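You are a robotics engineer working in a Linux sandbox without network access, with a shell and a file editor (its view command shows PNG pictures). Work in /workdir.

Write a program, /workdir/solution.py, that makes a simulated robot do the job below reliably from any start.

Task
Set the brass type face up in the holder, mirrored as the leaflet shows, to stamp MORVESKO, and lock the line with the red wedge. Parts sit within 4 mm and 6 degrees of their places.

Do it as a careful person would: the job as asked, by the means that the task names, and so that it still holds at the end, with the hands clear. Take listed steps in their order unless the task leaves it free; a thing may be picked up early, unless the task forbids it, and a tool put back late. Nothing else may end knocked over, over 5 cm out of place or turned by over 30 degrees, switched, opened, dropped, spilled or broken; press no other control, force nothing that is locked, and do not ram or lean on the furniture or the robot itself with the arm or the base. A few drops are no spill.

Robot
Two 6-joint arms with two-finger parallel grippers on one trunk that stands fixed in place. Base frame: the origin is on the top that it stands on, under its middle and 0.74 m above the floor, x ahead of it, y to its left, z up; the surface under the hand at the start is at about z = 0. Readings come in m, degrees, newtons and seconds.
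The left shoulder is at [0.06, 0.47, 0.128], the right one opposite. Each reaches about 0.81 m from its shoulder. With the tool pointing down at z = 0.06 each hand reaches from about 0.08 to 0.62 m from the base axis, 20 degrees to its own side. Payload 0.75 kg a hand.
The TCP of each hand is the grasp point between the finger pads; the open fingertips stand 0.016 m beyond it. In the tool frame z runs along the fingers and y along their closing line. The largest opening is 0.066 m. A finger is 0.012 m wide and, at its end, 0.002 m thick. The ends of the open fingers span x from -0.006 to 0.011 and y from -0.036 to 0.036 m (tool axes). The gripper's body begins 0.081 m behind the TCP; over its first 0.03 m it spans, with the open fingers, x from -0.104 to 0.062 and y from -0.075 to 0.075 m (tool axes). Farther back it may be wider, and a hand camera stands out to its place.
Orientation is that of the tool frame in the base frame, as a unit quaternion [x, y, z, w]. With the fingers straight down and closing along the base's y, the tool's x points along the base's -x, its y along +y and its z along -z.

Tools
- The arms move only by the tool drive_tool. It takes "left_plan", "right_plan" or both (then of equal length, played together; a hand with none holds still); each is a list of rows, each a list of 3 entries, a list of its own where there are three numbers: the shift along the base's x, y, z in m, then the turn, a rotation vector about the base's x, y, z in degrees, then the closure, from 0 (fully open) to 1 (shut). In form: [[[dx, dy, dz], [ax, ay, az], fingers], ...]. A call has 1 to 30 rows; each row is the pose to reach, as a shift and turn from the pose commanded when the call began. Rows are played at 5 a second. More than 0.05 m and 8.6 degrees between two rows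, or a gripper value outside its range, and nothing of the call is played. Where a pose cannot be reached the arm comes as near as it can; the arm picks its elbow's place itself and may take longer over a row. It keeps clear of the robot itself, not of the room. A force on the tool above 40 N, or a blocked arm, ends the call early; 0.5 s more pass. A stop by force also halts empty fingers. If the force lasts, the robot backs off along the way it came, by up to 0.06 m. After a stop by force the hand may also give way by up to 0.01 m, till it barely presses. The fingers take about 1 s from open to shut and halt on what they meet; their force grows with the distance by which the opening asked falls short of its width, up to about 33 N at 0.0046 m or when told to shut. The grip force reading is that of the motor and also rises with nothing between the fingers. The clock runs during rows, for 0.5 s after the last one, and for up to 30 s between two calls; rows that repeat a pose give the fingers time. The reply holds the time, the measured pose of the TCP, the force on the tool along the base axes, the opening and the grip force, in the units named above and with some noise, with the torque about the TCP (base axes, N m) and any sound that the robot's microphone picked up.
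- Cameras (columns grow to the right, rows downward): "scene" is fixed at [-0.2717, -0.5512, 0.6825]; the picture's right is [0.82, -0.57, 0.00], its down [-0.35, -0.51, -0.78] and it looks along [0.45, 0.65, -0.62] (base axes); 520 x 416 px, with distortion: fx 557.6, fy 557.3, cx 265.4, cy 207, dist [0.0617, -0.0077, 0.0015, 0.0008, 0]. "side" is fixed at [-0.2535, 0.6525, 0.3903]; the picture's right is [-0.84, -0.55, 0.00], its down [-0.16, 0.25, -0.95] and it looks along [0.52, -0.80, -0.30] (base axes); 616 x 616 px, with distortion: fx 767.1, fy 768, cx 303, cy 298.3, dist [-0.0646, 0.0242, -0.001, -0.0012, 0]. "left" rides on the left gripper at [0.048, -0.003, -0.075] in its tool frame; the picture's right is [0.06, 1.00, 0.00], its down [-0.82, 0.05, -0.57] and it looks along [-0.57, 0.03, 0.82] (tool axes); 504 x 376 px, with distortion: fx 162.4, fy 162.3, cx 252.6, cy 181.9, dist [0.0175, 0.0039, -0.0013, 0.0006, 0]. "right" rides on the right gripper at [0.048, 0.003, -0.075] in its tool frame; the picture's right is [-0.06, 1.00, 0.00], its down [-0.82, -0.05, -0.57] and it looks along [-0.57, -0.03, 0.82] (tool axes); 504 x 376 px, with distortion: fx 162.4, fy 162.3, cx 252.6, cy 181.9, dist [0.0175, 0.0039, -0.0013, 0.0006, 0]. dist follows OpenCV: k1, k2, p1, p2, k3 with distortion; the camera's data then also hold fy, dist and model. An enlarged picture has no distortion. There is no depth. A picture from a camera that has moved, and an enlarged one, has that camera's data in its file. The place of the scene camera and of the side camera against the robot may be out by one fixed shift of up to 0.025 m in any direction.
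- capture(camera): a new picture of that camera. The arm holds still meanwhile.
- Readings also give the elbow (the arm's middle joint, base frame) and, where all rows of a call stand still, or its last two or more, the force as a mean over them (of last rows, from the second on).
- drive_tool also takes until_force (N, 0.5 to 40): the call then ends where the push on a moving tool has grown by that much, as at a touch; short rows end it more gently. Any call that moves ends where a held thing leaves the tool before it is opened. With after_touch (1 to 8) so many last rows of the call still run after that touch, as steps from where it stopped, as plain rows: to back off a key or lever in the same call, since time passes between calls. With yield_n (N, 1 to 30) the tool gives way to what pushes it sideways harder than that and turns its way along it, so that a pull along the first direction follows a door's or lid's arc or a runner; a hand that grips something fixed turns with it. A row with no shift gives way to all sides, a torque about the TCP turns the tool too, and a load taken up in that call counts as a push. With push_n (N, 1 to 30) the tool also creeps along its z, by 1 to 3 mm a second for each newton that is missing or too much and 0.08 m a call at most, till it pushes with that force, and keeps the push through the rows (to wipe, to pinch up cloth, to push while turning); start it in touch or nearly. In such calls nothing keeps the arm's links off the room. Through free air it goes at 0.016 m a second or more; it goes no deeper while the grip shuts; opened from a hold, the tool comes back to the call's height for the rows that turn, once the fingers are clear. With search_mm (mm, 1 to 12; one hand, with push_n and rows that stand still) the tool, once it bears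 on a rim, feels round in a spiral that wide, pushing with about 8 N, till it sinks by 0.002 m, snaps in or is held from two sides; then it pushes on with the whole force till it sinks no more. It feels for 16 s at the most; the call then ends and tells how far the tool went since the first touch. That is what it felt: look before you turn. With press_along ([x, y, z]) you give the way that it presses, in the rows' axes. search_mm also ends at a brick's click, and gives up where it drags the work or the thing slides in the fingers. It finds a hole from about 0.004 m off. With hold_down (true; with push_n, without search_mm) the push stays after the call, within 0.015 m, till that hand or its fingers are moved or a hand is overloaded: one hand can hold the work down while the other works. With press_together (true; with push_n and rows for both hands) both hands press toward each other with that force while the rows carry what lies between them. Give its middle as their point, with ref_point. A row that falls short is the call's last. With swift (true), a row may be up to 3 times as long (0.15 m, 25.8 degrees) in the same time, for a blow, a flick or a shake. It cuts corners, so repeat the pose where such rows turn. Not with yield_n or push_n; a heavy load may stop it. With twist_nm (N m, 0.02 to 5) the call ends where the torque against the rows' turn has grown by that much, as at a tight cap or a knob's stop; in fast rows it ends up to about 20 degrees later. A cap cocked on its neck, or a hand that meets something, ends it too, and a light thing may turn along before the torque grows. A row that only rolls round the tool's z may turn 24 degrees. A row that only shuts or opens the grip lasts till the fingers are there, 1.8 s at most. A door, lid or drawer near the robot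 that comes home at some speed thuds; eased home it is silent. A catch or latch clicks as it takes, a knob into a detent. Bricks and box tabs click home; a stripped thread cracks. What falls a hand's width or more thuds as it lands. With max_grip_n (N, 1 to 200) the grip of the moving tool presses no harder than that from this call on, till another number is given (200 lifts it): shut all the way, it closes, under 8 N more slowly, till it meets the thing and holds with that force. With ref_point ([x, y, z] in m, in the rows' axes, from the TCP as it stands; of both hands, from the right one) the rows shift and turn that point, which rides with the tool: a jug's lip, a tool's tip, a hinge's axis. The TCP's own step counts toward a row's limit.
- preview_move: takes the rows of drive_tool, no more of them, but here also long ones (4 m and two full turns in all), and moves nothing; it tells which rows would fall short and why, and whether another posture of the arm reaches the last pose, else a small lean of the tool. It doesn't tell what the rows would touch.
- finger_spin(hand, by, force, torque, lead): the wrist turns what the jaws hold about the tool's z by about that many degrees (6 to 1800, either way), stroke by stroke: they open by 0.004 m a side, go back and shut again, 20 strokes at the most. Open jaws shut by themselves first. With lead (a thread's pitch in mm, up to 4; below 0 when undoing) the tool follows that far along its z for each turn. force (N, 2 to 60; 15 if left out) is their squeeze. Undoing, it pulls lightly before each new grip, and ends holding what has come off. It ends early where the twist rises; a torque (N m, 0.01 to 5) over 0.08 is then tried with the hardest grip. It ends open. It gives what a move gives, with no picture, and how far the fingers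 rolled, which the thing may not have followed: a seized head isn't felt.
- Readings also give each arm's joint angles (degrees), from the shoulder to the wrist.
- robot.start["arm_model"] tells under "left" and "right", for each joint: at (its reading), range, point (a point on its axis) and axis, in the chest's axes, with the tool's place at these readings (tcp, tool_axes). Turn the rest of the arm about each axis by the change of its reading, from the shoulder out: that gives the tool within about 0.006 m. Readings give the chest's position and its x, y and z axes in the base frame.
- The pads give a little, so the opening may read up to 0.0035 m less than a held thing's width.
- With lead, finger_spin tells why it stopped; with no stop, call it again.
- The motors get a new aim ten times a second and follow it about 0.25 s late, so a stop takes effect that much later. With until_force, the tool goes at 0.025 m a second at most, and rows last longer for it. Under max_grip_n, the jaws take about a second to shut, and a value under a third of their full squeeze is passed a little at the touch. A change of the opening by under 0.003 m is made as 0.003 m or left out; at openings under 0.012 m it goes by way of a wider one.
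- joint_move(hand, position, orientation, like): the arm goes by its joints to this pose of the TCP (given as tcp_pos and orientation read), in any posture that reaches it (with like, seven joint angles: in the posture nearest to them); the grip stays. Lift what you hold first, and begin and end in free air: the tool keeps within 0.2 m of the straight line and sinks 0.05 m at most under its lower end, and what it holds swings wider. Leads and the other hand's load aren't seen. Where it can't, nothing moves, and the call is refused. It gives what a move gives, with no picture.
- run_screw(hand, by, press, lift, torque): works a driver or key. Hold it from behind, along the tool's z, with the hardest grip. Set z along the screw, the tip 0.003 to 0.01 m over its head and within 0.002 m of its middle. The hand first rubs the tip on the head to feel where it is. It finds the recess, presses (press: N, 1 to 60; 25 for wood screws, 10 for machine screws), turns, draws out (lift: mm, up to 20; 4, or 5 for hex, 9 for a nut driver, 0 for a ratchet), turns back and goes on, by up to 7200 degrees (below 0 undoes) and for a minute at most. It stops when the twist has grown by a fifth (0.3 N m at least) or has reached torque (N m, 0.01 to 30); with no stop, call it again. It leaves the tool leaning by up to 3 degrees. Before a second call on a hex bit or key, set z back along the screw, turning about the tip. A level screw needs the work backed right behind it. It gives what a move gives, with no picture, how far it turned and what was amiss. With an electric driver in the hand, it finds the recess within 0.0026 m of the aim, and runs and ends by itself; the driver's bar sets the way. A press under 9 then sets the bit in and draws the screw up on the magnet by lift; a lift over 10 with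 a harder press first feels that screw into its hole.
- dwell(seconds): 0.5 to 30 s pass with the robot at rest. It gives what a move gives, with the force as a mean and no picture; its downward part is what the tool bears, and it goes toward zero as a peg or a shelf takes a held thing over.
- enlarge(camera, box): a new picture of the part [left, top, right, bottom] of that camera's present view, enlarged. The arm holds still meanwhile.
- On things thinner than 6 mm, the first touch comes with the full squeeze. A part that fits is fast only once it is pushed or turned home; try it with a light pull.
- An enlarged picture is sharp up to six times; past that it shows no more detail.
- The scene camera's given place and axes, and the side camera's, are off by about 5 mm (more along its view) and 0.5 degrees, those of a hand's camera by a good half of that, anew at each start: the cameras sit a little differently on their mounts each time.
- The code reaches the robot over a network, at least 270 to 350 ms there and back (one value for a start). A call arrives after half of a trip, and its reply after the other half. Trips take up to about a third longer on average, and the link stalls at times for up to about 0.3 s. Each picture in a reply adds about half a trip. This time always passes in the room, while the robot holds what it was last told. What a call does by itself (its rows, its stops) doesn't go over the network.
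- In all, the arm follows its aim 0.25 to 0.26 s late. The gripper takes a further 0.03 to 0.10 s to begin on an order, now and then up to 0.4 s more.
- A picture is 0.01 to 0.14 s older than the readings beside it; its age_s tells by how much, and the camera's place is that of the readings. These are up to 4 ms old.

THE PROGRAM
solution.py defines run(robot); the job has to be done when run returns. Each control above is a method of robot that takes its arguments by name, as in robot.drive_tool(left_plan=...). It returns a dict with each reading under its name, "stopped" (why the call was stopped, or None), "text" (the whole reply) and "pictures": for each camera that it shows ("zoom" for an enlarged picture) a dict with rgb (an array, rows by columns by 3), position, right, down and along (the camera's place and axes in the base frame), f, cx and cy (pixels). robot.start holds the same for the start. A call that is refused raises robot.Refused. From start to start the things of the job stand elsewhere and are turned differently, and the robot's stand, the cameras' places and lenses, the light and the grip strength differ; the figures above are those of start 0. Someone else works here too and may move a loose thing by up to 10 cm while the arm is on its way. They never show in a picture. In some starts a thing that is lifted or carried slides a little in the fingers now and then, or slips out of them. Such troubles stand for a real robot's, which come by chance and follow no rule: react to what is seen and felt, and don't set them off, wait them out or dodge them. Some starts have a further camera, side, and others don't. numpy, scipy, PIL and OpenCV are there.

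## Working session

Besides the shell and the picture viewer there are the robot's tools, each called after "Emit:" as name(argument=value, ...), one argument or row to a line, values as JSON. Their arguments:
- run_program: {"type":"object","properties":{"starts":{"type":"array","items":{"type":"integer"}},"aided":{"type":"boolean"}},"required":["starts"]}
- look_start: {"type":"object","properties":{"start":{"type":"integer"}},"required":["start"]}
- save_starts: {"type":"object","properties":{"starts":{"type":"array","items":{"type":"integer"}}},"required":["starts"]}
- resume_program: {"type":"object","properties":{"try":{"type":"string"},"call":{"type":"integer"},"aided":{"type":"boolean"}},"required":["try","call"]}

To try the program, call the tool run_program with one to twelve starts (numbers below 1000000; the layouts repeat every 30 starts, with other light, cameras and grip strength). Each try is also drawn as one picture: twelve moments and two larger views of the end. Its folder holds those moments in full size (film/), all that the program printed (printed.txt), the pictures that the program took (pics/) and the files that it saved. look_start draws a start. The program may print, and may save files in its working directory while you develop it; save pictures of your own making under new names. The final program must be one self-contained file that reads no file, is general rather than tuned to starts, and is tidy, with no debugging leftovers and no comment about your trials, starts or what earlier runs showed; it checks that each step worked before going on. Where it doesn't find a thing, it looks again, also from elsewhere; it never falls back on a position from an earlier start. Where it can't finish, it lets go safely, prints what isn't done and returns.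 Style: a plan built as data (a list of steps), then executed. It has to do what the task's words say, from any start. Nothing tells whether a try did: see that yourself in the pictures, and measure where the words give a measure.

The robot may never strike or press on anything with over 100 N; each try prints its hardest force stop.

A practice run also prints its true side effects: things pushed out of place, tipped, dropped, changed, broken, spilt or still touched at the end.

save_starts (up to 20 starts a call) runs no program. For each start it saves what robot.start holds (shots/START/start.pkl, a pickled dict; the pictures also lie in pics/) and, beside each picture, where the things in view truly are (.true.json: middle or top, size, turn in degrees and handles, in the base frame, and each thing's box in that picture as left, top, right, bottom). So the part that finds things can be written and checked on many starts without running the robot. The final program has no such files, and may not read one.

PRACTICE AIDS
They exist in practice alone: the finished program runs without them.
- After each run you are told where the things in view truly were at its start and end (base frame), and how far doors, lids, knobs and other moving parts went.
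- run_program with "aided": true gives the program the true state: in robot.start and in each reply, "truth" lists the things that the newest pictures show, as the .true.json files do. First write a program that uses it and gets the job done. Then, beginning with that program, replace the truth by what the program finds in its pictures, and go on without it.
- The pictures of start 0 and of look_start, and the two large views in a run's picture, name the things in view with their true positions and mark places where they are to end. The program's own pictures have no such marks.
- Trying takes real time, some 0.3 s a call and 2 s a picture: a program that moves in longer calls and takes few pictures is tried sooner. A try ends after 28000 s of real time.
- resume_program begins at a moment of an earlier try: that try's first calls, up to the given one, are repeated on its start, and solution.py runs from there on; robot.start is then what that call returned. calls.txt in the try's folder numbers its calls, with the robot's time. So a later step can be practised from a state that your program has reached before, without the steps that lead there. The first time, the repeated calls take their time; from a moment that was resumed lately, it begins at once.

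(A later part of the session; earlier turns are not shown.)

```bash
cd /workdir; sed -n '/Done: set the E/,/Done: set the S/p' runs/020_start49/trace.txt | cut -c1-200 | head -40; grep -A14 TROUBLE runs/020_start54/trace.txt | cut -c1-200
```

```text
 308   483  Done: set the E
 334   525      preview right [ 215.7 -388.4    8.4] False right hand would fall short: row 25 (row 25: the arm would meet the robot's body; short by 0.022 m and 0.0 degrees; no clear posture reaches 
 335   525      preview right [ 215.8 -388.4   12.3] False right hand would fall short: row 25 (row 25: the arm would meet the robot's body; short by 0.022 m and 0.0 degrees; no clear posture reaches 
 336   525      preview right [ 215.7 -388.4    8.4] False right hand would fall short: row 25 (row 25: the arm would meet the robot's body; short by 0.02 m and 0.0 degrees; no clear posture reaches t
 337   525      preview right [ 215.8 -388.4   12.3] False right hand would fall short: row 25 (row 25: the arm would meet the robot's body; short by 0.02 m and 0.0 degrees; no clear posture reaches t
 338   525      preview right [ 215.8 -388.6    7.6] False right hand would fall short: row 25 (row 25: the arm would meet the robot's body; short by 0.02 m and 0.0 degrees; no clear posture reaches t
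 339   525      preview right [ 215.8 -388.6   11.5] False right hand would fall short: row 25 (row 25: the arm would meet the robot's body; short by 0.02 m and 0.0 degrees; no clear posture reaches t
 340   525      preview right [ 215.8 -388.4   16.2] False right hand would fall short: row 25 (row 25: the arm would meet the robot's body; short by 0.022 m and 0.0 degrees; no clear posture reaches 
 341   525      preview right [ 215.8 -388.4   16.2] False right hand would fall short: row 25 (row 25: the arm would meet the robot's body; short by 0.02 m and 0.0 degrees; no clear posture reaches t
 342   525      preview right [ 215.9 -388.6   15.4] False right hand would fall short: row 25 (row 25: the arm would meet the robot's body; short by 0.02 m and 0.0 degrees; no clear posture reaches t
 343   525      preview right [ 216.  -389.2    5.6] False right hand would fall short: row 25 (row 25: the arm would meet the robot's body; short by 0.008 m and 0.0 degrees; no clear posture reaches 
 344   525      preview right [ 216.  -389.2    5.6] False right hand would fall short: row 25 (row 25: the arm would meet the robot's body; short by 0.012 m and 0.0 degrees; no clear posture reaches 
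 345   525      preview right [ 216.1 -389.2    9.5] False right hand would fall short: row 25 (row 25: the arm would meet the robot's body; short by 0.008 m and 0.0 degrees; no clear posture reaches 
 346   525      preview right [ 216.1 -389.2    9.5] False right hand would fall short: row 25 (row 25: the arm would meet the robot's body; short by 0.011 m and 0.0 degrees; no clear posture reaches 
 347   525      preview right [ 215.9 -388.9    6.6] False right hand would fall short: row 25 (row 25: the arm would meet the robot's body; short by 0.015 m and 0.0 degrees; no clear posture reaches 
 348   525      preview right [ 215.9 -388.9    6.6] False right hand would fall short: row 25 (row 25: the arm would meet the robot's body; short by 0.018 m and 0.0 degrees; no clear posture reaches 
 349   525      preview right [ 216.1 -389.4    6.7] True 
 349   525    pick unread[ 219.4 -387.4    9.8] y172 z[-1.2 -9.9 -0.1] right g[0. 2. 0.]
 355   538      relocate -> [-0.2  0.5  0. ]
 360   546      shut 13.0 33.0
 361   547    put_down [307.  29.  21.] y45 l89
 372   566      moved [0.1 0.7 3.6] [0.6 0.  8.1]
 373   567      moved [0.4 1.1 6.5] [ 4.2  2.6 11.9]
 395   598        replace unread?[307.3  30.8  22.7] y0 S[307.6  30.3  21. ] y44 z[-7.1  7.1 -0. ]
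 395   598    pick S[307.6  30.3  21. ] y44 z[-7.1  7.1 -0. ] left g[ 0.  -0.8 -0. ]
 401   611      relocate -> [ 0.  -0.5  0. ]
 405   618      shut 13.0 33.6
 406   620    put_down [307.  -96.   22.5] y180 l0
 413   635      moved [-0.2  0.2  1. ] [-1.   2.5  3.7]
 422   647        replace S?[307.3 -98.3  22.5] y0 S[306.9 -96.6  22.5] y179
 422   647    find_label S[306.9 -96.6  22.5] y179
 427   652      relocate -> [0. 0. 0.]
 427   652      bears_label True
 427   652    pick S[306.9 -96.6  22.5] y179 right g[0.  0.  3.5]
 437   672      relocate -> [-0.6 -0.1  0. ]
 445   683      shut 16.9 33.1
 446   685    insert 5
 452   700      fit_holder [ 0.6 -0.   0.1]
 452   700      refind S [-0.   0.2 -0.6]
 458   709      settle [0.5 0.9 1.6]
 254   427        TROUBLE stopped in row 5 (right hand): the held thing left the tool; the commanded pose is now the measured one
 254   427  recover 
 264   439        replace V?[ 270.7 -171.5   22. ] y0 None
 277   458        replace unread?[ 295.4 -159.1   21.7] y0 V[ 295.7 -159.1   20. ] y-103 z[ 1.5 -9.9  0. ]
 277   458    pick V[ 295.7 -159.1   20. ] y-103 z[ 1.5 -9.9  0. ] right g[-0.2  0.   0. ]
 282   469      relocate -> [-0.1 -0.4 -0. ]
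 289   480      settle [-0.7 -0.7 -2.6]
 290   481      shut 17.2 23.3
 291   483    put_down [303.   81.   22.5] y89 l0
 299   502      moved [0.9 1.3 2.5] [0.  0.7 4.6]
 307   515        replace V?[305.7  83.6  22.5] y0 V[304.3  82.9  22.5] y90
 307   515    pick V[304.3  82.9  22.5] y90 left g[0.  0.  3.5]
 315   532      relocate -> [ 0.4 -0.9  0. ]
 320   541      shut 17.2 22.4
 321   542    insert 3
```

View /workdir/runs/020_start49/film.png

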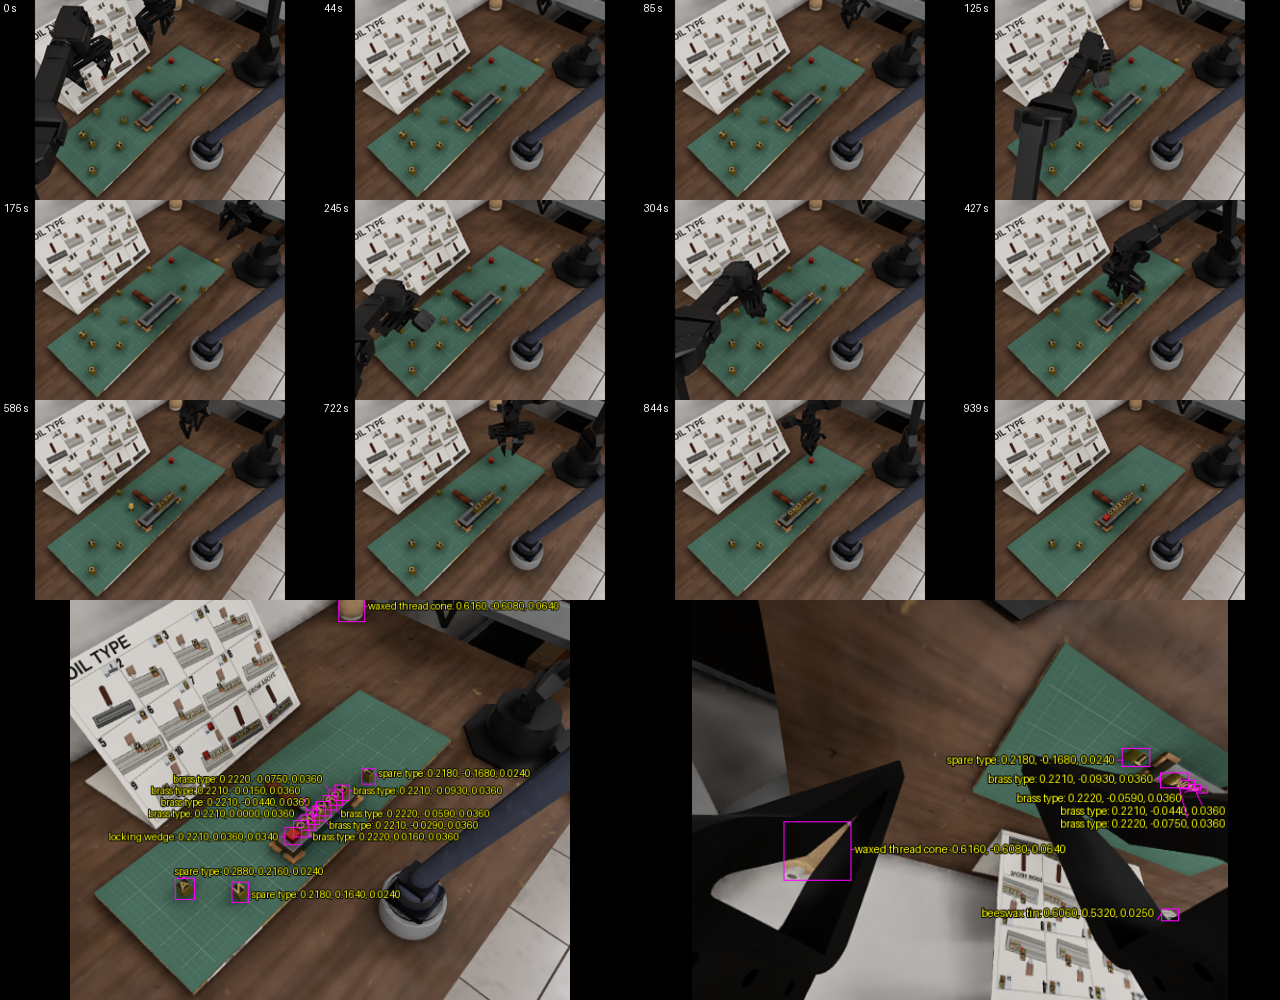

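```bash
cd /workdir && ls && cat build.sh && wc -l src/*.py && ./build.sh final && wc -l solution.py && python -c "import ast;ast.parse(open('solution.py').read())"
```

```text
__pycache__
build.sh
core.py
dev.py
devtail.py
kin.py
pics
runs
shots
solution.py
src
start0
tmp
vis.py
#!/bin/sh
cd /workdir; cat src/*.py > core.py
if [ "$1" = final ]; then cp core.py solution.py; else cat core.py devtail.py > solution.py; fi
python -c "import solution"
   134 src/10_geometry.py
   280 src/20_camera.py
   341 src/30_arm.py
   394 src/40_seeing.py
   192 src/50_room.py
   170 src/60_plans.py
   585 src/70_job.py
  2096 total
2096 solution.py
```

```bash
cd /workdir && sed -n 1,520p solution.py
```

```text
"""Set brass type in its holder and lock the line with the wedge.

Lengths are in metres. The world frame is tied to the ruling of the cutting mat, which every
hand-camera picture measures; each arm is calibrated against it while it works.
"""
from copy import copy
from dataclasses import dataclass, replace
from functools import cached_property, lru_cache
from itertools import islice, product
from typing import NamedTuple

import cv2
import numpy as np
from numpy.linalg import inv, norm
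from scipy import ndimage
from scipy.optimize import least_squares
from scipy.spatial.transform import Rotation

LINE = "MORVESKO"
WEDGE, UNREAD = "wedge", "unread type"
SEQUENCE = [*LINE, WEDGE]
ALIKE_TURNS = {"O": (0, 180, 90, 270), "S": (0, 180), "N": (0, 180)}
MM = 0.001
DEG = np.pi / 180

MAT_Z = 12 * MM
MAT_TINT = np.array([0.66, 1.0, 0.82])
RULING = 10 * MM
BOLD_RULING = 50 * MM

TYPE_DEPTH, TYPE_HEIGHT, RELIEF = 18 * MM, 21 * MM, 2 * MM
TYPE_WIDTHS = {"M": 19.0, "O": 17.2, "R": 14.9, "V": 16.1, "E": 13.2, "S": 14.0, "K": 15.5,
               "N": 16.7, "A": 18.0, "T": 14.5, UNREAD: 16.5}
WEDGE_SIZE = np.array([20, 18, 20.5]) * MM

# The holder's frame lies in the middle of the slot's mouth, with x toward the handle.
HOLDER_TOP = MAT_Z + 24 * MM
HOLDER_HALF = np.array([20.75, 86.2]) * MM
SLOT_HALF_LENGTH, SLOT_DEPTH = 74.3 * MM, 12 * MM
SLOT_FLOOR = HOLDER_TOP - SLOT_DEPTH
FLOORS = (0, MAT_Z, SLOT_FLOOR, HOLDER_TOP, SLOT_FLOOR + TYPE_HEIGHT + RELIEF)

# Outlines of the mirrored faces in tenths of a millimetre, counterclockwise around the metal.
GLYPHS = {
    "M": [[-80, 70, -80, -70, -55, -70, -55, 23, 0, -54, 55, 24, 55, -70, 80, -70, 80, 70, 55, 70, 0, -10, -55, 70]],
    "O": [[value for angle in np.arange(20) * sense * np.pi / 10 for value in (a * np.cos(angle), b * np.sin(angle))]
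          for a, b, sense in ((72, 70, 1), (46, 44, -1))],
    "R": [[60, 70, -13, 69, -28, 64, -43, 55, -50, 46, -56, 34, -56, 19, -50, 7, -40, -4, -20, -14, -60, -62,
           -61, -70, -32, -70, 10, -18, 35, -18, 35, -69, 60, -69],
          [-30, 28, -24, 36, -10, 43, 34, 44, 35, 9, 1, 8, -14, 11, -27, 19]],
    "V": [[-66, 70, -10, -68, 10, -69, 67, 70, 40, 70, 0, -25, -39, 69]],
    "E": [[-52, 70, -51, 44, 26, 44, 26, 13, -32, 12, -31, -13, 26, -13, 26, -44, -52, -44, -52, -70, 52, -70, 52, 70]],
    "S": [[-5, 70, -25, 66, -42, 56, -50, 44, -30, 28, -24, 36, -15, 42, -4, 44, 10, 44, 26, 35, 27, 26, 22, 20,
           12, 16, -20, 11, -38, 2, -51, -12, -55, -30, -48, -47, -34, -60, -16, -67, 4, -68, 23, -65, 40, -56,
           50, -42, 30, -27, 24, -35, 14, -40, -10, -42, -26, -33, -27, -24, -22, -18, -14, -14, 20, -9, 38, -1,
           50, 13, 54, 32, 48, 49, 34, 62, 16, 69]],
    "K": [[-63, 69, -62, 60, 2, 8, -63, -62, -63, -69, -34, -69, 21, -9, 38, -22, 38, -69, 63, -69, 63, 69,
           38, 69, 37, 12, -33, 70]],
    "N": [[-69, 69, -69, -69, -43, -70, 43, 29, 43, -69, 69, -69, 69, 69, 44, 70, -43, -29, -43, 69]],
    "A": [[-9, 69, -75, -64, -76, -70, -48, -70, -33, -40, 33, -39, 49, -70, 75, -70, 75, -64, 10, 69],
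          [0, 30, 21, -14, -21, -13]],
    "T": [[-58, 70, -57, 42, -13, 43, -13, -70, 13, -70, 13, 42, 58, 42, 58, 69]],
}


class Trouble(Exception):
    """A step did not work."""


# ---------------------------------------------------------------------------- geometry

def unit(vector):
    return vector / norm(vector, axis=-1, keepdims=True)


def turn(rotvec):
    return Rotation.from_rotvec(rotvec).as_matrix()


def pose(rotation=np.eye(3), position=(0, 0, 0)):
    rotation = np.asarray(rotation)
    out = np.zeros(rotation.shape[:-2] + (4, 4))
    out[..., :3, :3], out[..., :3, 3], out[..., 3, 3] = rotation, position, 1
    return out


def shift(x=0.0, y=0.0, z=0.0):
    return pose(position=(x, y, z))


def spin(x=0.0, y=0.0, z=0.0):
    return pose(turn((x, y, z)))


def carry(frame, points):
    """Points given in a frame, expressed in that frame's parent."""
    return np.asarray(points) @ frame[:3, :3].T + frame[:3, 3]


def difference(a, b):
    """Shift and rotation vector that lead from pose b to pose a."""
    rotation = Rotation.from_matrix(a[..., :3, :3] @ np.swapaxes(b[..., :3, :3], -1, -2))
    return np.concatenate([a[..., :3, 3] - b[..., :3, 3], rotation.as_rotvec()], -1)


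def nudged(frame, step):
    """The frame shifted by step[:3] and turned about its own origin by step[3:]."""
    return pose(turn(step[3:]) @ frame[:3, :3], frame[:3, 3] + step[:3])


def heading(vector):
    return np.arctan2(vector[1], vector[0])


def box(frame, low, high):
    """A box between two corners in a frame, as its own frame and half sizes."""
    return frame @ shift(*np.add(low, high) / 2), np.subtract(high, low) / 2


def box_corners(frame, half):
    return carry(frame, np.array(list(product((-1, 1), repeat=3))) * half)


def box_distance(frame, half, points):
    """Distance of points from a box, negative inside it."""
    beyond = np.abs((points - frame[:3, 3]) @ frame[:3, :3]) - half
    return norm(np.maximum(beyond, 0), axis=-1) + np.minimum(beyond.max(-1), 0)


def hand_down(x, y, z, yaw=0.0, lean=0.0):
    """Fingertip pose; at yaw 0 the camera is on the -x side, and lean > 0 lowers its side."""
    return shift(x, y, z) @ spin(z=yaw) @ spin(y=np.pi - lean)


# ---------------------------------------------------------------------------- pictures

class View:
    """A picture with its lens; frame is the best known pose of the camera."""

    def __init__(self, picture):
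        self.rgb = np.asarray(picture["rgb"], np.float32)
        self.size = np.array(self.rgb.shape[1::-1])
        self.focal = np.array([picture["f"], picture.get("fy", picture["f"])])
        self.centre = np.array([picture["cx"], picture["cy"]])
        self.dist = np.asarray(picture.get("dist", np.zeros(5)), float)
        axes = np.column_stack([picture["right"], picture["down"], picture["along"]])
        self.frame = pose(Rotation.from_matrix(axes).as_matrix(), picture["position"])
        self.tip, self.measured = None, False
        self.visible = np.pad(np.ones(self.size[::-1] - 4, np.uint8), 2)

    def _distort(self, flat):
        if not self.dist.any():
            return flat
        k1, k2, p1, p2, k3 = self.dist
        x, y = flat[..., 0], flat[..., 1]
        r = x * x + y * y
        gain = 1 + r * (k1 + r * (k2 + r * k3))
        return np.stack([x * gain + 2 * p1 * x * y + p2 * (r + 2 * x * x),
                         y * gain + p1 * (r + 2 * y * y) + 2 * p2 * x * y], -1)

    def rays(self, pixels):
        """Lines of sight in the camera's axes."""
        seen = (np.asarray(pixels, float) - self.centre) / self.focal
        flat = seen.copy()
        for _ in range(8):
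            flat += 0.9 * (seen - self._distort(flat))
        return np.concatenate([flat, np.ones(flat.shape[:-1] + (1,))], -1)

    def project(self, points):
        local = (np.asarray(points) - self.frame[:3, 3]) @ self.frame[:3, :3]
        flat = local[..., :2] / np.maximum(local[..., 2:], 1e-3)
        return self._distort(flat) * self.focal + self.centre

    def at_height(self, pixels, z):
        rays = self.rays(pixels) @ self.frame[:3, :3].T
        eye = self.frame[:3, 3]
        return eye + rays * (z - eye[2]) / np.minimum(rays[..., 2:], -1e-3)

    def hide(self, points):
        """Mark what lies behind these points' hull as not to be seen."""
        pixels = np.clip(self.project(points), -5000, 5000).astype(np.int32)
        cv2.fillConvexPoly(self.visible, cv2.convexHull(pixels), 0)

    def without(self, boxes):
        """The same picture with what lies behind these boxes hidden."""
        view = copy(self)
        view.visible = self.visible.copy()
        for frame, half in boxes:
            corners = box_corners(frame, half + MM)
            if ((corners - self.frame[:3, 3]) @ self.frame[:3, 2]).min() > 0.02:
                view.hide(corners)
        return view

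    def shows(self, pixels):
        column, row = np.moveaxis(np.clip(np.round(pixels), 0, self.size - 1).astype(int), -1, 0)
        return self.visible[row, column] > 0

    def scale(self, point):
        """Pixels per metre at that point."""
        return self.focal[0] / max((point - self.frame[:3, 3]) @ self.frame[:3, 2], 0.02)

    def facing(self, frame):
        """Cosine between a frame's z axis and the way to the camera."""
        return frame[:3, 2] @ unit(self.frame[:3, 3] - frame[:3, 3])

    @cached_property
    def _logs(self):
        return cv2.split(np.log(cv2.GaussianBlur(self.rgb, (0, 0), 0.8 if self.dist.any() else 1.5) + 5))

    @cached_property
    def light(self):
        return cv2.GaussianBlur(np.sqrt(self.rgb[..., :2].sum(2)), (0, 0), 0.8)

    @cached_property
    def pale(self):
        return cv2.GaussianBlur(np.sqrt(self.rgb[..., ::2].min(2)), (0, 0), 0.8)

    @cached_property
    def bright_red(self):
        return cv2.GaussianBlur(np.sqrt(np.maximum(self.rgb[..., 0] - self.rgb[..., 1:].max(2), 0)), (0, 0), 1.0)

    @cached_property
    def brass(self):
        r, g, b = self._logs
        return np.clip((g - b - 1.3 * np.abs(r - g - 0.06)) / 0.55, 0, 1)

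    @cached_property
    def red(self):
        r, g, b = self._logs
        return np.clip((r - g - np.abs(g - b)) / 0.8, 0, 1)

    @cached_property
    def grey(self):
        r, g, b = self._logs
        return np.clip(1.2 - np.hypot(r - g, g - b) / 0.35, 0, 1)


def sample(image, pixels):
    return ndimage.map_coordinates(image, [pixels[..., 1], pixels[..., 0]], order=1, mode="nearest")


def mat_tint(rgb):
    """The mat's colour in this picture relative to its green, as a list of one or none."""
    pixels = cv2.blur(rgb, (5, 5))[::4, ::4].reshape(-1, 3) + 1
    r, g, b = pixels.T
    mat = pixels[(g > 1.18 * r) & (g > 30) & (b > 0.5 * g) & (b < 1.25 * g)]
    return [np.median(mat / mat[:, 1:2], 0)] if len(mat) > 0.08 * len(pixels) else []


def mat_mask(rgb):
    r, g, b = cv2.split(cv2.GaussianBlur(rgb, (0, 0), 1.0) + 3)
    return (g > 1.13 * r) & (g > 1.02 * b) & (g > 22) & (b > 0.65 * g)


def edge_normals(view, points, directions):
    """Pixels of points on an edge, and the normals on the left of the edge's direction."""
    pixels = view.project(points)
    along = unit(view.project(points + directions * 1e-4) - pixels)
    return pixels, np.stack([along[:, 1], -along[:, 0]], 1)


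def find_edges(image, pixels, normals, reach):
    """Where the image rises most steeply along each normal, and how steeply."""
    steps = np.arange(-reach - 1, reach + 1.01, 0.5)
    profile = sample(image, pixels[:, None] + normals[:, None] * steps[:, None])
    rise, steps = profile[:, 2:] - profile[:, :-2], steps[1:-1]
    k = np.clip(np.argmax(rise * np.exp(-0.5 * (steps / reach) ** 2), 1), 1, len(steps) - 2)
    before, peak, after = (rise[np.arange(len(k)), k + i] for i in (-1, 0, 1))
    fraction = np.clip(0.5 * (before - after) / np.minimum(before - 2 * peak + after, -1e-9), -1, 1)
    return pixels + normals * (steps[k] + 0.5 * fraction)[:, None], peak


def along_edges(loops, spacing):
    """Points and directions along closed outlines."""
    points, directions = [], []
    for loop in loops:
        for a, b in zip(loop, np.roll(loop, -1, 0)):
            count = max(1, int(norm(b - a) / spacing))
            points += [a + (b - a) * (k + 0.5) / count for k in range(count)]
            directions += [unit(b - a)] * count
    return np.array(points), np.array(directions)


def fit_edges(frame, outline, sources, spread, reaches):
    """Move a frame till its outline lies on rising edges of the sources (view, image, least rise).

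    spread says how far each degree of freedom may go. Returns the frame and the share of points that fit.
    """
    step, share = np.zeros(6), 0.0
    for reach in reaches:
        moved, slopes, misses, found = nudged(frame, step), [], [], []
        points, directions = carry(moved, outline[0]), outline[1] @ moved[:3, :3].T
        for view, image, least_rise in sources:
            pixels, normals = edge_normals(view, points, directions)
            scale = view.scale(moved[:3, 3])
            edges, rise = find_edges(image, pixels, normals, max(reach * scale, 1.5))
            shown = view.shows(pixels)
            gradient = np.stack([((view.project(points + axis) - pixels) * normals).sum(1)
                                 for axis in np.eye(3) * 1e-5], 1) / 1e-5 / scale
            slopes += list(np.hstack([gradient, np.cross(points - moved[:3, 3], gradient)])[shown])
            misses += list(((edges - pixels) * normals).sum(1)[shown] / scale)
            found += list(rise[shown] > least_rise)
        if sum(found) < 12:
            return frame, 0.0
        slopes, misses, prior = np.array(slopes), np.array(misses), np.diag(1 / np.square(spread))
        weighted = slopes.T * np.array(found) / (1 + (misses / (0.4 * reach)) ** 2) / (0.3 * MM) ** 2
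        step += np.linalg.solve(weighted @ slopes + prior, weighted @ misses - prior @ step)
        share = np.mean(np.array(found) & (np.abs(misses) < 0.6 * reach))
    return nudged(frame, step), share


# ---------------------------------------------------------------------------- the mat's ruling

def ruling_pixels(view):
    """Points on thin bright lines of the mat: cell, subpixel place, tangent and strength."""
    sigma = 1.1
    on_mat = cv2.erode(mat_mask(view.rgb).astype(np.uint8), np.ones((5, 5), np.uint8), borderValue=0) > 0
    image = np.log(view.rgb.mean(2) + 8)
    smooth, dx, dy, dxx, dyy, dxy = (ndimage.gaussian_filter(image, sigma, order=order)
                                     for order in (0, (0, 1), (1, 0), (0, 2), (2, 0), (1, 1)))
    a, b = ndimage.gaussian_filter(dxx - dyy, 1.5), ndimage.gaussian_filter(2 * dxy, 1.5)
    angle = 0.5 * np.arctan2(-b, -a)
    nx, ny = np.cos(angle), np.sin(angle)
    curvature = dxx * nx * nx + 2 * dxy * nx * ny + dyy * ny * ny
    offset = -(dx * nx + dy * ny) / np.minimum(curvature, -1e-9)
    strength = np.hypot(a, b) * sigma ** 2
    ridge = on_mat & (np.abs(offset) < 0.6) & (curvature < 0) & (strength > 0.0025)
    cells = np.argwhere(ridge)[:, ::-1]
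    normals = np.stack([nx[ridge], ny[ridge]], -1)
    pixels = cells + offset[ridge, None] * normals
    drops = [sample(smooth, pixels) - sample(smooth, pixels + side * 2.3 * sigma * normals) for side in (1, -1)]
    even = np.minimum(*drops) > 0.25 * np.maximum(*drops)
    return cells[even], pixels[even], normals[even, ::-1] * (-1, 1), strength[ridge][even]


def ruling_rotation(view, cells, rays, tangents, strength):
    """Camera rotation that lays straight strokes along x or y, and the axis of each point's stroke."""
    rotation = view.frame[:3, :3]
    planes, world = unit(np.cross(rays, tangents)) @ rotation.T, rays @ rotation.T
    misfit = np.abs(planes[:, :2]) / np.sqrt(np.maximum(1 - world[:, :2] ** 2, 0.05))
    usable = (misfit.min(1) < 0.35) & (world[:, 2] < -0.4)
    strokes, runs_along = [], np.full(len(rays), -1)
    for axis in (0, 1):
        members = np.flatnonzero(usable & (misfit.argmin(1) == axis))
        canvas = np.zeros(view.rgb.shape[:2], np.uint8)
        canvas[cells[members, 1], cells[members, 0]] = 1
        labels = cv2.connectedComponents(cv2.dilate(canvas, np.ones((2, 2), np.uint8)))[1]
        labels = labels[cells[members, 1], cells[members, 0]]
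        for label in np.flatnonzero(np.bincount(labels, minlength=1) >= 7):
            stroke = members[labels == label]
            values, vectors = np.linalg.eigh(rays[stroke].T @ rays[stroke])
            if np.sqrt(max(values[0], 0) / len(stroke)) * view.focal[0] < 0.6:
                runs_along[stroke] = axis
                weight = min(len(stroke), 50) ** 2 * min(strength[stroke].mean() / 0.008, 1.5)
                strokes.append((vectors[:, 0], vectors[:, 1], axis, weight))
    if len(strokes) < 12:
        return None, runs_along
    planes, directions, axes, weights = map(np.array, zip(*strokes))
    each = np.arange(len(axes)), axes
    for tolerance in (0.15, 0.1, 0.06, 0.04, 0.025, 0.015, 0.012, 0.012):
        world = planes @ rotation.T
        lever = np.maximum(np.abs((directions @ rotation.T)[each]), 0.3)
        error, slope = world[each] / lever, np.cross(world, np.eye(3)[axes]) / lever[:, None]
        weighted = slope.T * weights / (1 + (error / tolerance) ** 2) ** 2
        rotation = turn(-np.linalg.solve(weighted @ slope + np.eye(3), weighted @ error)) @ rotation
    return rotation, runs_along


def ruling_pose(view):
    """Camera pose against a crossing of two bold lines, and how clearly those stand out; or None."""
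    cells, pixels, tangents, strength = ruling_pixels(view)
    if len(pixels) < 150:
        return None
    rays = unit(view.rays(pixels))
    rotation, runs_along = ruling_rotation(view, cells, rays, view.rays(pixels + tangents), strength)
    if rotation is None or min(np.sum(runs_along == 0), np.sum(runs_along == 1)) < 40:
        return None
    kept = runs_along >= 0
    rays, across, strength = rays[kept], 1 - runs_along[kept], strength[kept]
    each, trust = (np.arange(len(rays)), across), np.minimum(strength / 0.01, 1.5)

    world = rays @ rotation.T
    heights = (view.frame[2, 3] - MAT_Z) * np.exp(np.arange(-0.16, 0.16, 0.002))
    spread = (world[:, :2] / -world[:, 2:])[each]
    waves = np.exp(2j * np.pi * heights[:, None] * spread / RULING) * trust * world[:, 2] ** 4
    sums = np.stack([waves[:, across == axis].sum(1) for axis in (0, 1)], 1)
    best = np.argmax(np.abs(sums).sum(1))
    eye = np.append(-np.angle(sums[best]) / (2 * np.pi) * RULING, MAT_Z + heights[best])

    for tolerance in np.array([2, 2, 1.5, 1, 0.7, 0.5, 0.4, 0.3, 0.3]) * MM:
        world, height = rays @ rotation.T, eye[2] - MAT_Z
        reach = height * world / -world[:, 2:]
        place = (eye + reach)[each]
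        gradient = np.eye(3)[across]
        gradient[:, 2] = reach[each] / height
        blur = np.maximum(norm(reach, axis=1) * norm(gradient, axis=1) / 0.13, 0.8)
        slope = np.hstack([np.cross(reach, gradient), gradient]) / blur[:, None]
        error = (place - np.round(place / RULING) * RULING) / blur
        weighted = slope.T * trust / (1 + (error / tolerance) ** 2) ** 2
        step = -np.linalg.solve(weighted @ slope + 1e-7 * np.eye(6), weighted @ error)
        rotation, eye = turn(step[:3]) @ rotation, eye + step[3:]
    fitting = np.abs(error) < 0.5 * MM
    if trust[fitting].sum() < 0.8 * trust.sum():
        return None

    line, clarity = np.round(place / RULING).astype(int) % 5, []
    for axis in (0, 1):
        groups = [strength[fitting & (across == axis) & (line == k)] for k in range(5)]
        boldness = np.array([group.sum() / (len(group) + 10) for group in groups])
        eye[axis] -= boldness.argmax() * RULING
        clarity.append(boldness.max() / max(np.sort(boldness)[-2], 1e-6))
    return pose(rotation, eye), min(clarity)


# ---------------------------------------------------------------------------- the arms

TCP_TO_TIP = shift(3 * MM, 0, 16 * MM)
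FULL_OPENING = 66 * MM


class Chain:
    """Closed-form kinematics of an arm, in the joint angles and TCP poses that the robot reads."""

    def __init__(self, start, name):
        model, used = start["arm_model"][name], [0, 1, 3, 4, 5, 6]
        points = np.array(model["point"])[used] + start["chest position"]
        tcp = np.array(model["tcp"]) + start["chest position"]
        self.shoulder, upper = points[1], points[2] - points[1]
        self.lengths = norm([upper, points[4] - points[2], tcp - points[4]], axis=1)
        self.bend = np.arccos(unit(upper)[2]) * np.sign(upper[0]) - model["at"][1] * DEG
        self.sense = np.sign(model["axis"][0][2])
        self.low, self.high = np.array(model["range"])[used].T * DEG + [[3 * DEG], [-3 * DEG]]
        self.low[2] = self.bend + 30 * DEG

    def forward(self, q):
        q = np.asarray(q)
        swing, pitch = self.sense * q[..., 0], q[..., 1]
        upper = Rotation.from_euler("ZY", np.stack([swing, pitch + self.bend], -1))
        fore = Rotation.from_euler("ZY", np.stack([swing, pitch + q[..., 2]], -1))
        tool = fore * Rotation.from_euler("ZYZ", q[..., 3:] * (self.sense, 1, self.sense))
        links = sum(link.apply((0, 0, length)) for link, length in zip((upper, fore, tool), self.lengths))
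        return pose(tool.as_matrix(), self.shoulder + links)

    def wrist(self, tcp):
        return tcp[..., :3, 3] - self.lengths[2] * tcp[..., :3, 2]

    def inverse(self, tcp):
        a, b, _ = self.lengths
        x, y, z = np.moveaxis(self.wrist(tcp) - self.shoulder, -1, 0)
        knee = np.arccos(np.clip((x * x + y * y + z * z - a * a - b * b) / (2 * a * b), -1, 1))
        upper = np.arctan2(np.hypot(x, y), z) - np.arctan2(b * np.sin(knee), a + b * np.cos(knee))
        swing = np.arctan2(y, x)
        fore = Rotation.from_euler("ZY", np.stack([swing, upper + knee], -1)).as_matrix()
        m = np.swapaxes(fore, -1, -2) @ tcp[..., :3, :3]
        return np.stack([self.sense * swing, upper - self.bend, knee + self.bend,
                         self.sense * np.arctan2(m[..., 1, 2], m[..., 0, 2]),
                         np.arccos(np.clip(m[..., 2, 2], -1, 1)),
                         self.sense * np.arctan2(m[..., 2, 1], -m[..., 2, 0])], -1)


class OutOfReach(Trouble):
    """The arm can't get to the pose that was asked for."""


class Hand:
    """An arm with its gripper and camera. Poses are true poses of the fingertips' middle."""

    ERROR_SPREAD = np.repeat([0.05, 8 * MM, 2 * MM, 0.005], [6, 3, 3, 3])
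    SIGHTING_SPREAD = np.repeat([0.4 * MM, 0.002], 3)
    SMALLEST_STEP = np.array([0.02, 0.05, 0.05, 0.12, 0.12, 0.15]) * DEG

    def __init__(self, robot, name, ruling):
        self.robot, self.name, self.ruling = robot, name, ruling
        self.chain = Chain(robot.start, name)
        self.side = np.sign(self.chain.shoulder[1])
        self.reading = robot.start
        self.mount = inv(self.tcp_as_read) @ View(robot.start["pictures"][name]).frame
        self.errors = np.zeros(15)
        self.sightings, self.tints = [], []
        self.lag = np.array([[-0.15, -1.6, -0.8, -0.1, -0.2, -0.1], [0.15, 0.1, 0.1, 0.1, 0.2, 0.1]]) * DEG
        self.aim, self.aim_known = self.joints, False
        self.closure, self.previewed = 0.0, {}

    # ---- where the hand is

    @property
    def tcp_as_read(self):
        rotation = Rotation.from_quat(self.reading[self.name + "_orientation"])
        return pose(rotation.as_matrix(), self.reading[self.name + "_tcp_pos"])

    @property
    def joints(self):
        return self.chain.inverse(self.tcp_as_read)

    @property
    def opening(self):
        return self.reading[self.name + "_gripper_width"]

    @property
    def tip(self):
        return self.tip_at(self.joints)

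    @property
    def eye(self):
        """The camera's pose in the fingertip frame."""
        return inv(TCP_TO_TIP) @ self.mount

    def _camera_mount(self, errors):
        return self.mount @ pose(turn(errors[12:]), errors[9:12])

    def camera_at(self, q, errors=None):
        errors = self.errors if errors is None else errors
        return shift(*errors[6:9]) @ self.chain.forward(q + errors[:6]) @ self._camera_mount(errors)

    def tip_at(self, q):
        return self.camera_at(q) @ inv(self.eye)

    def joints_for(self, tip):
        tcp = shift(*-self.errors[6:9]) @ tip @ self.eye @ inv(self._camera_mount(self.errors))
        return self.chain.inverse(tcp) - self.errors[:6]
```

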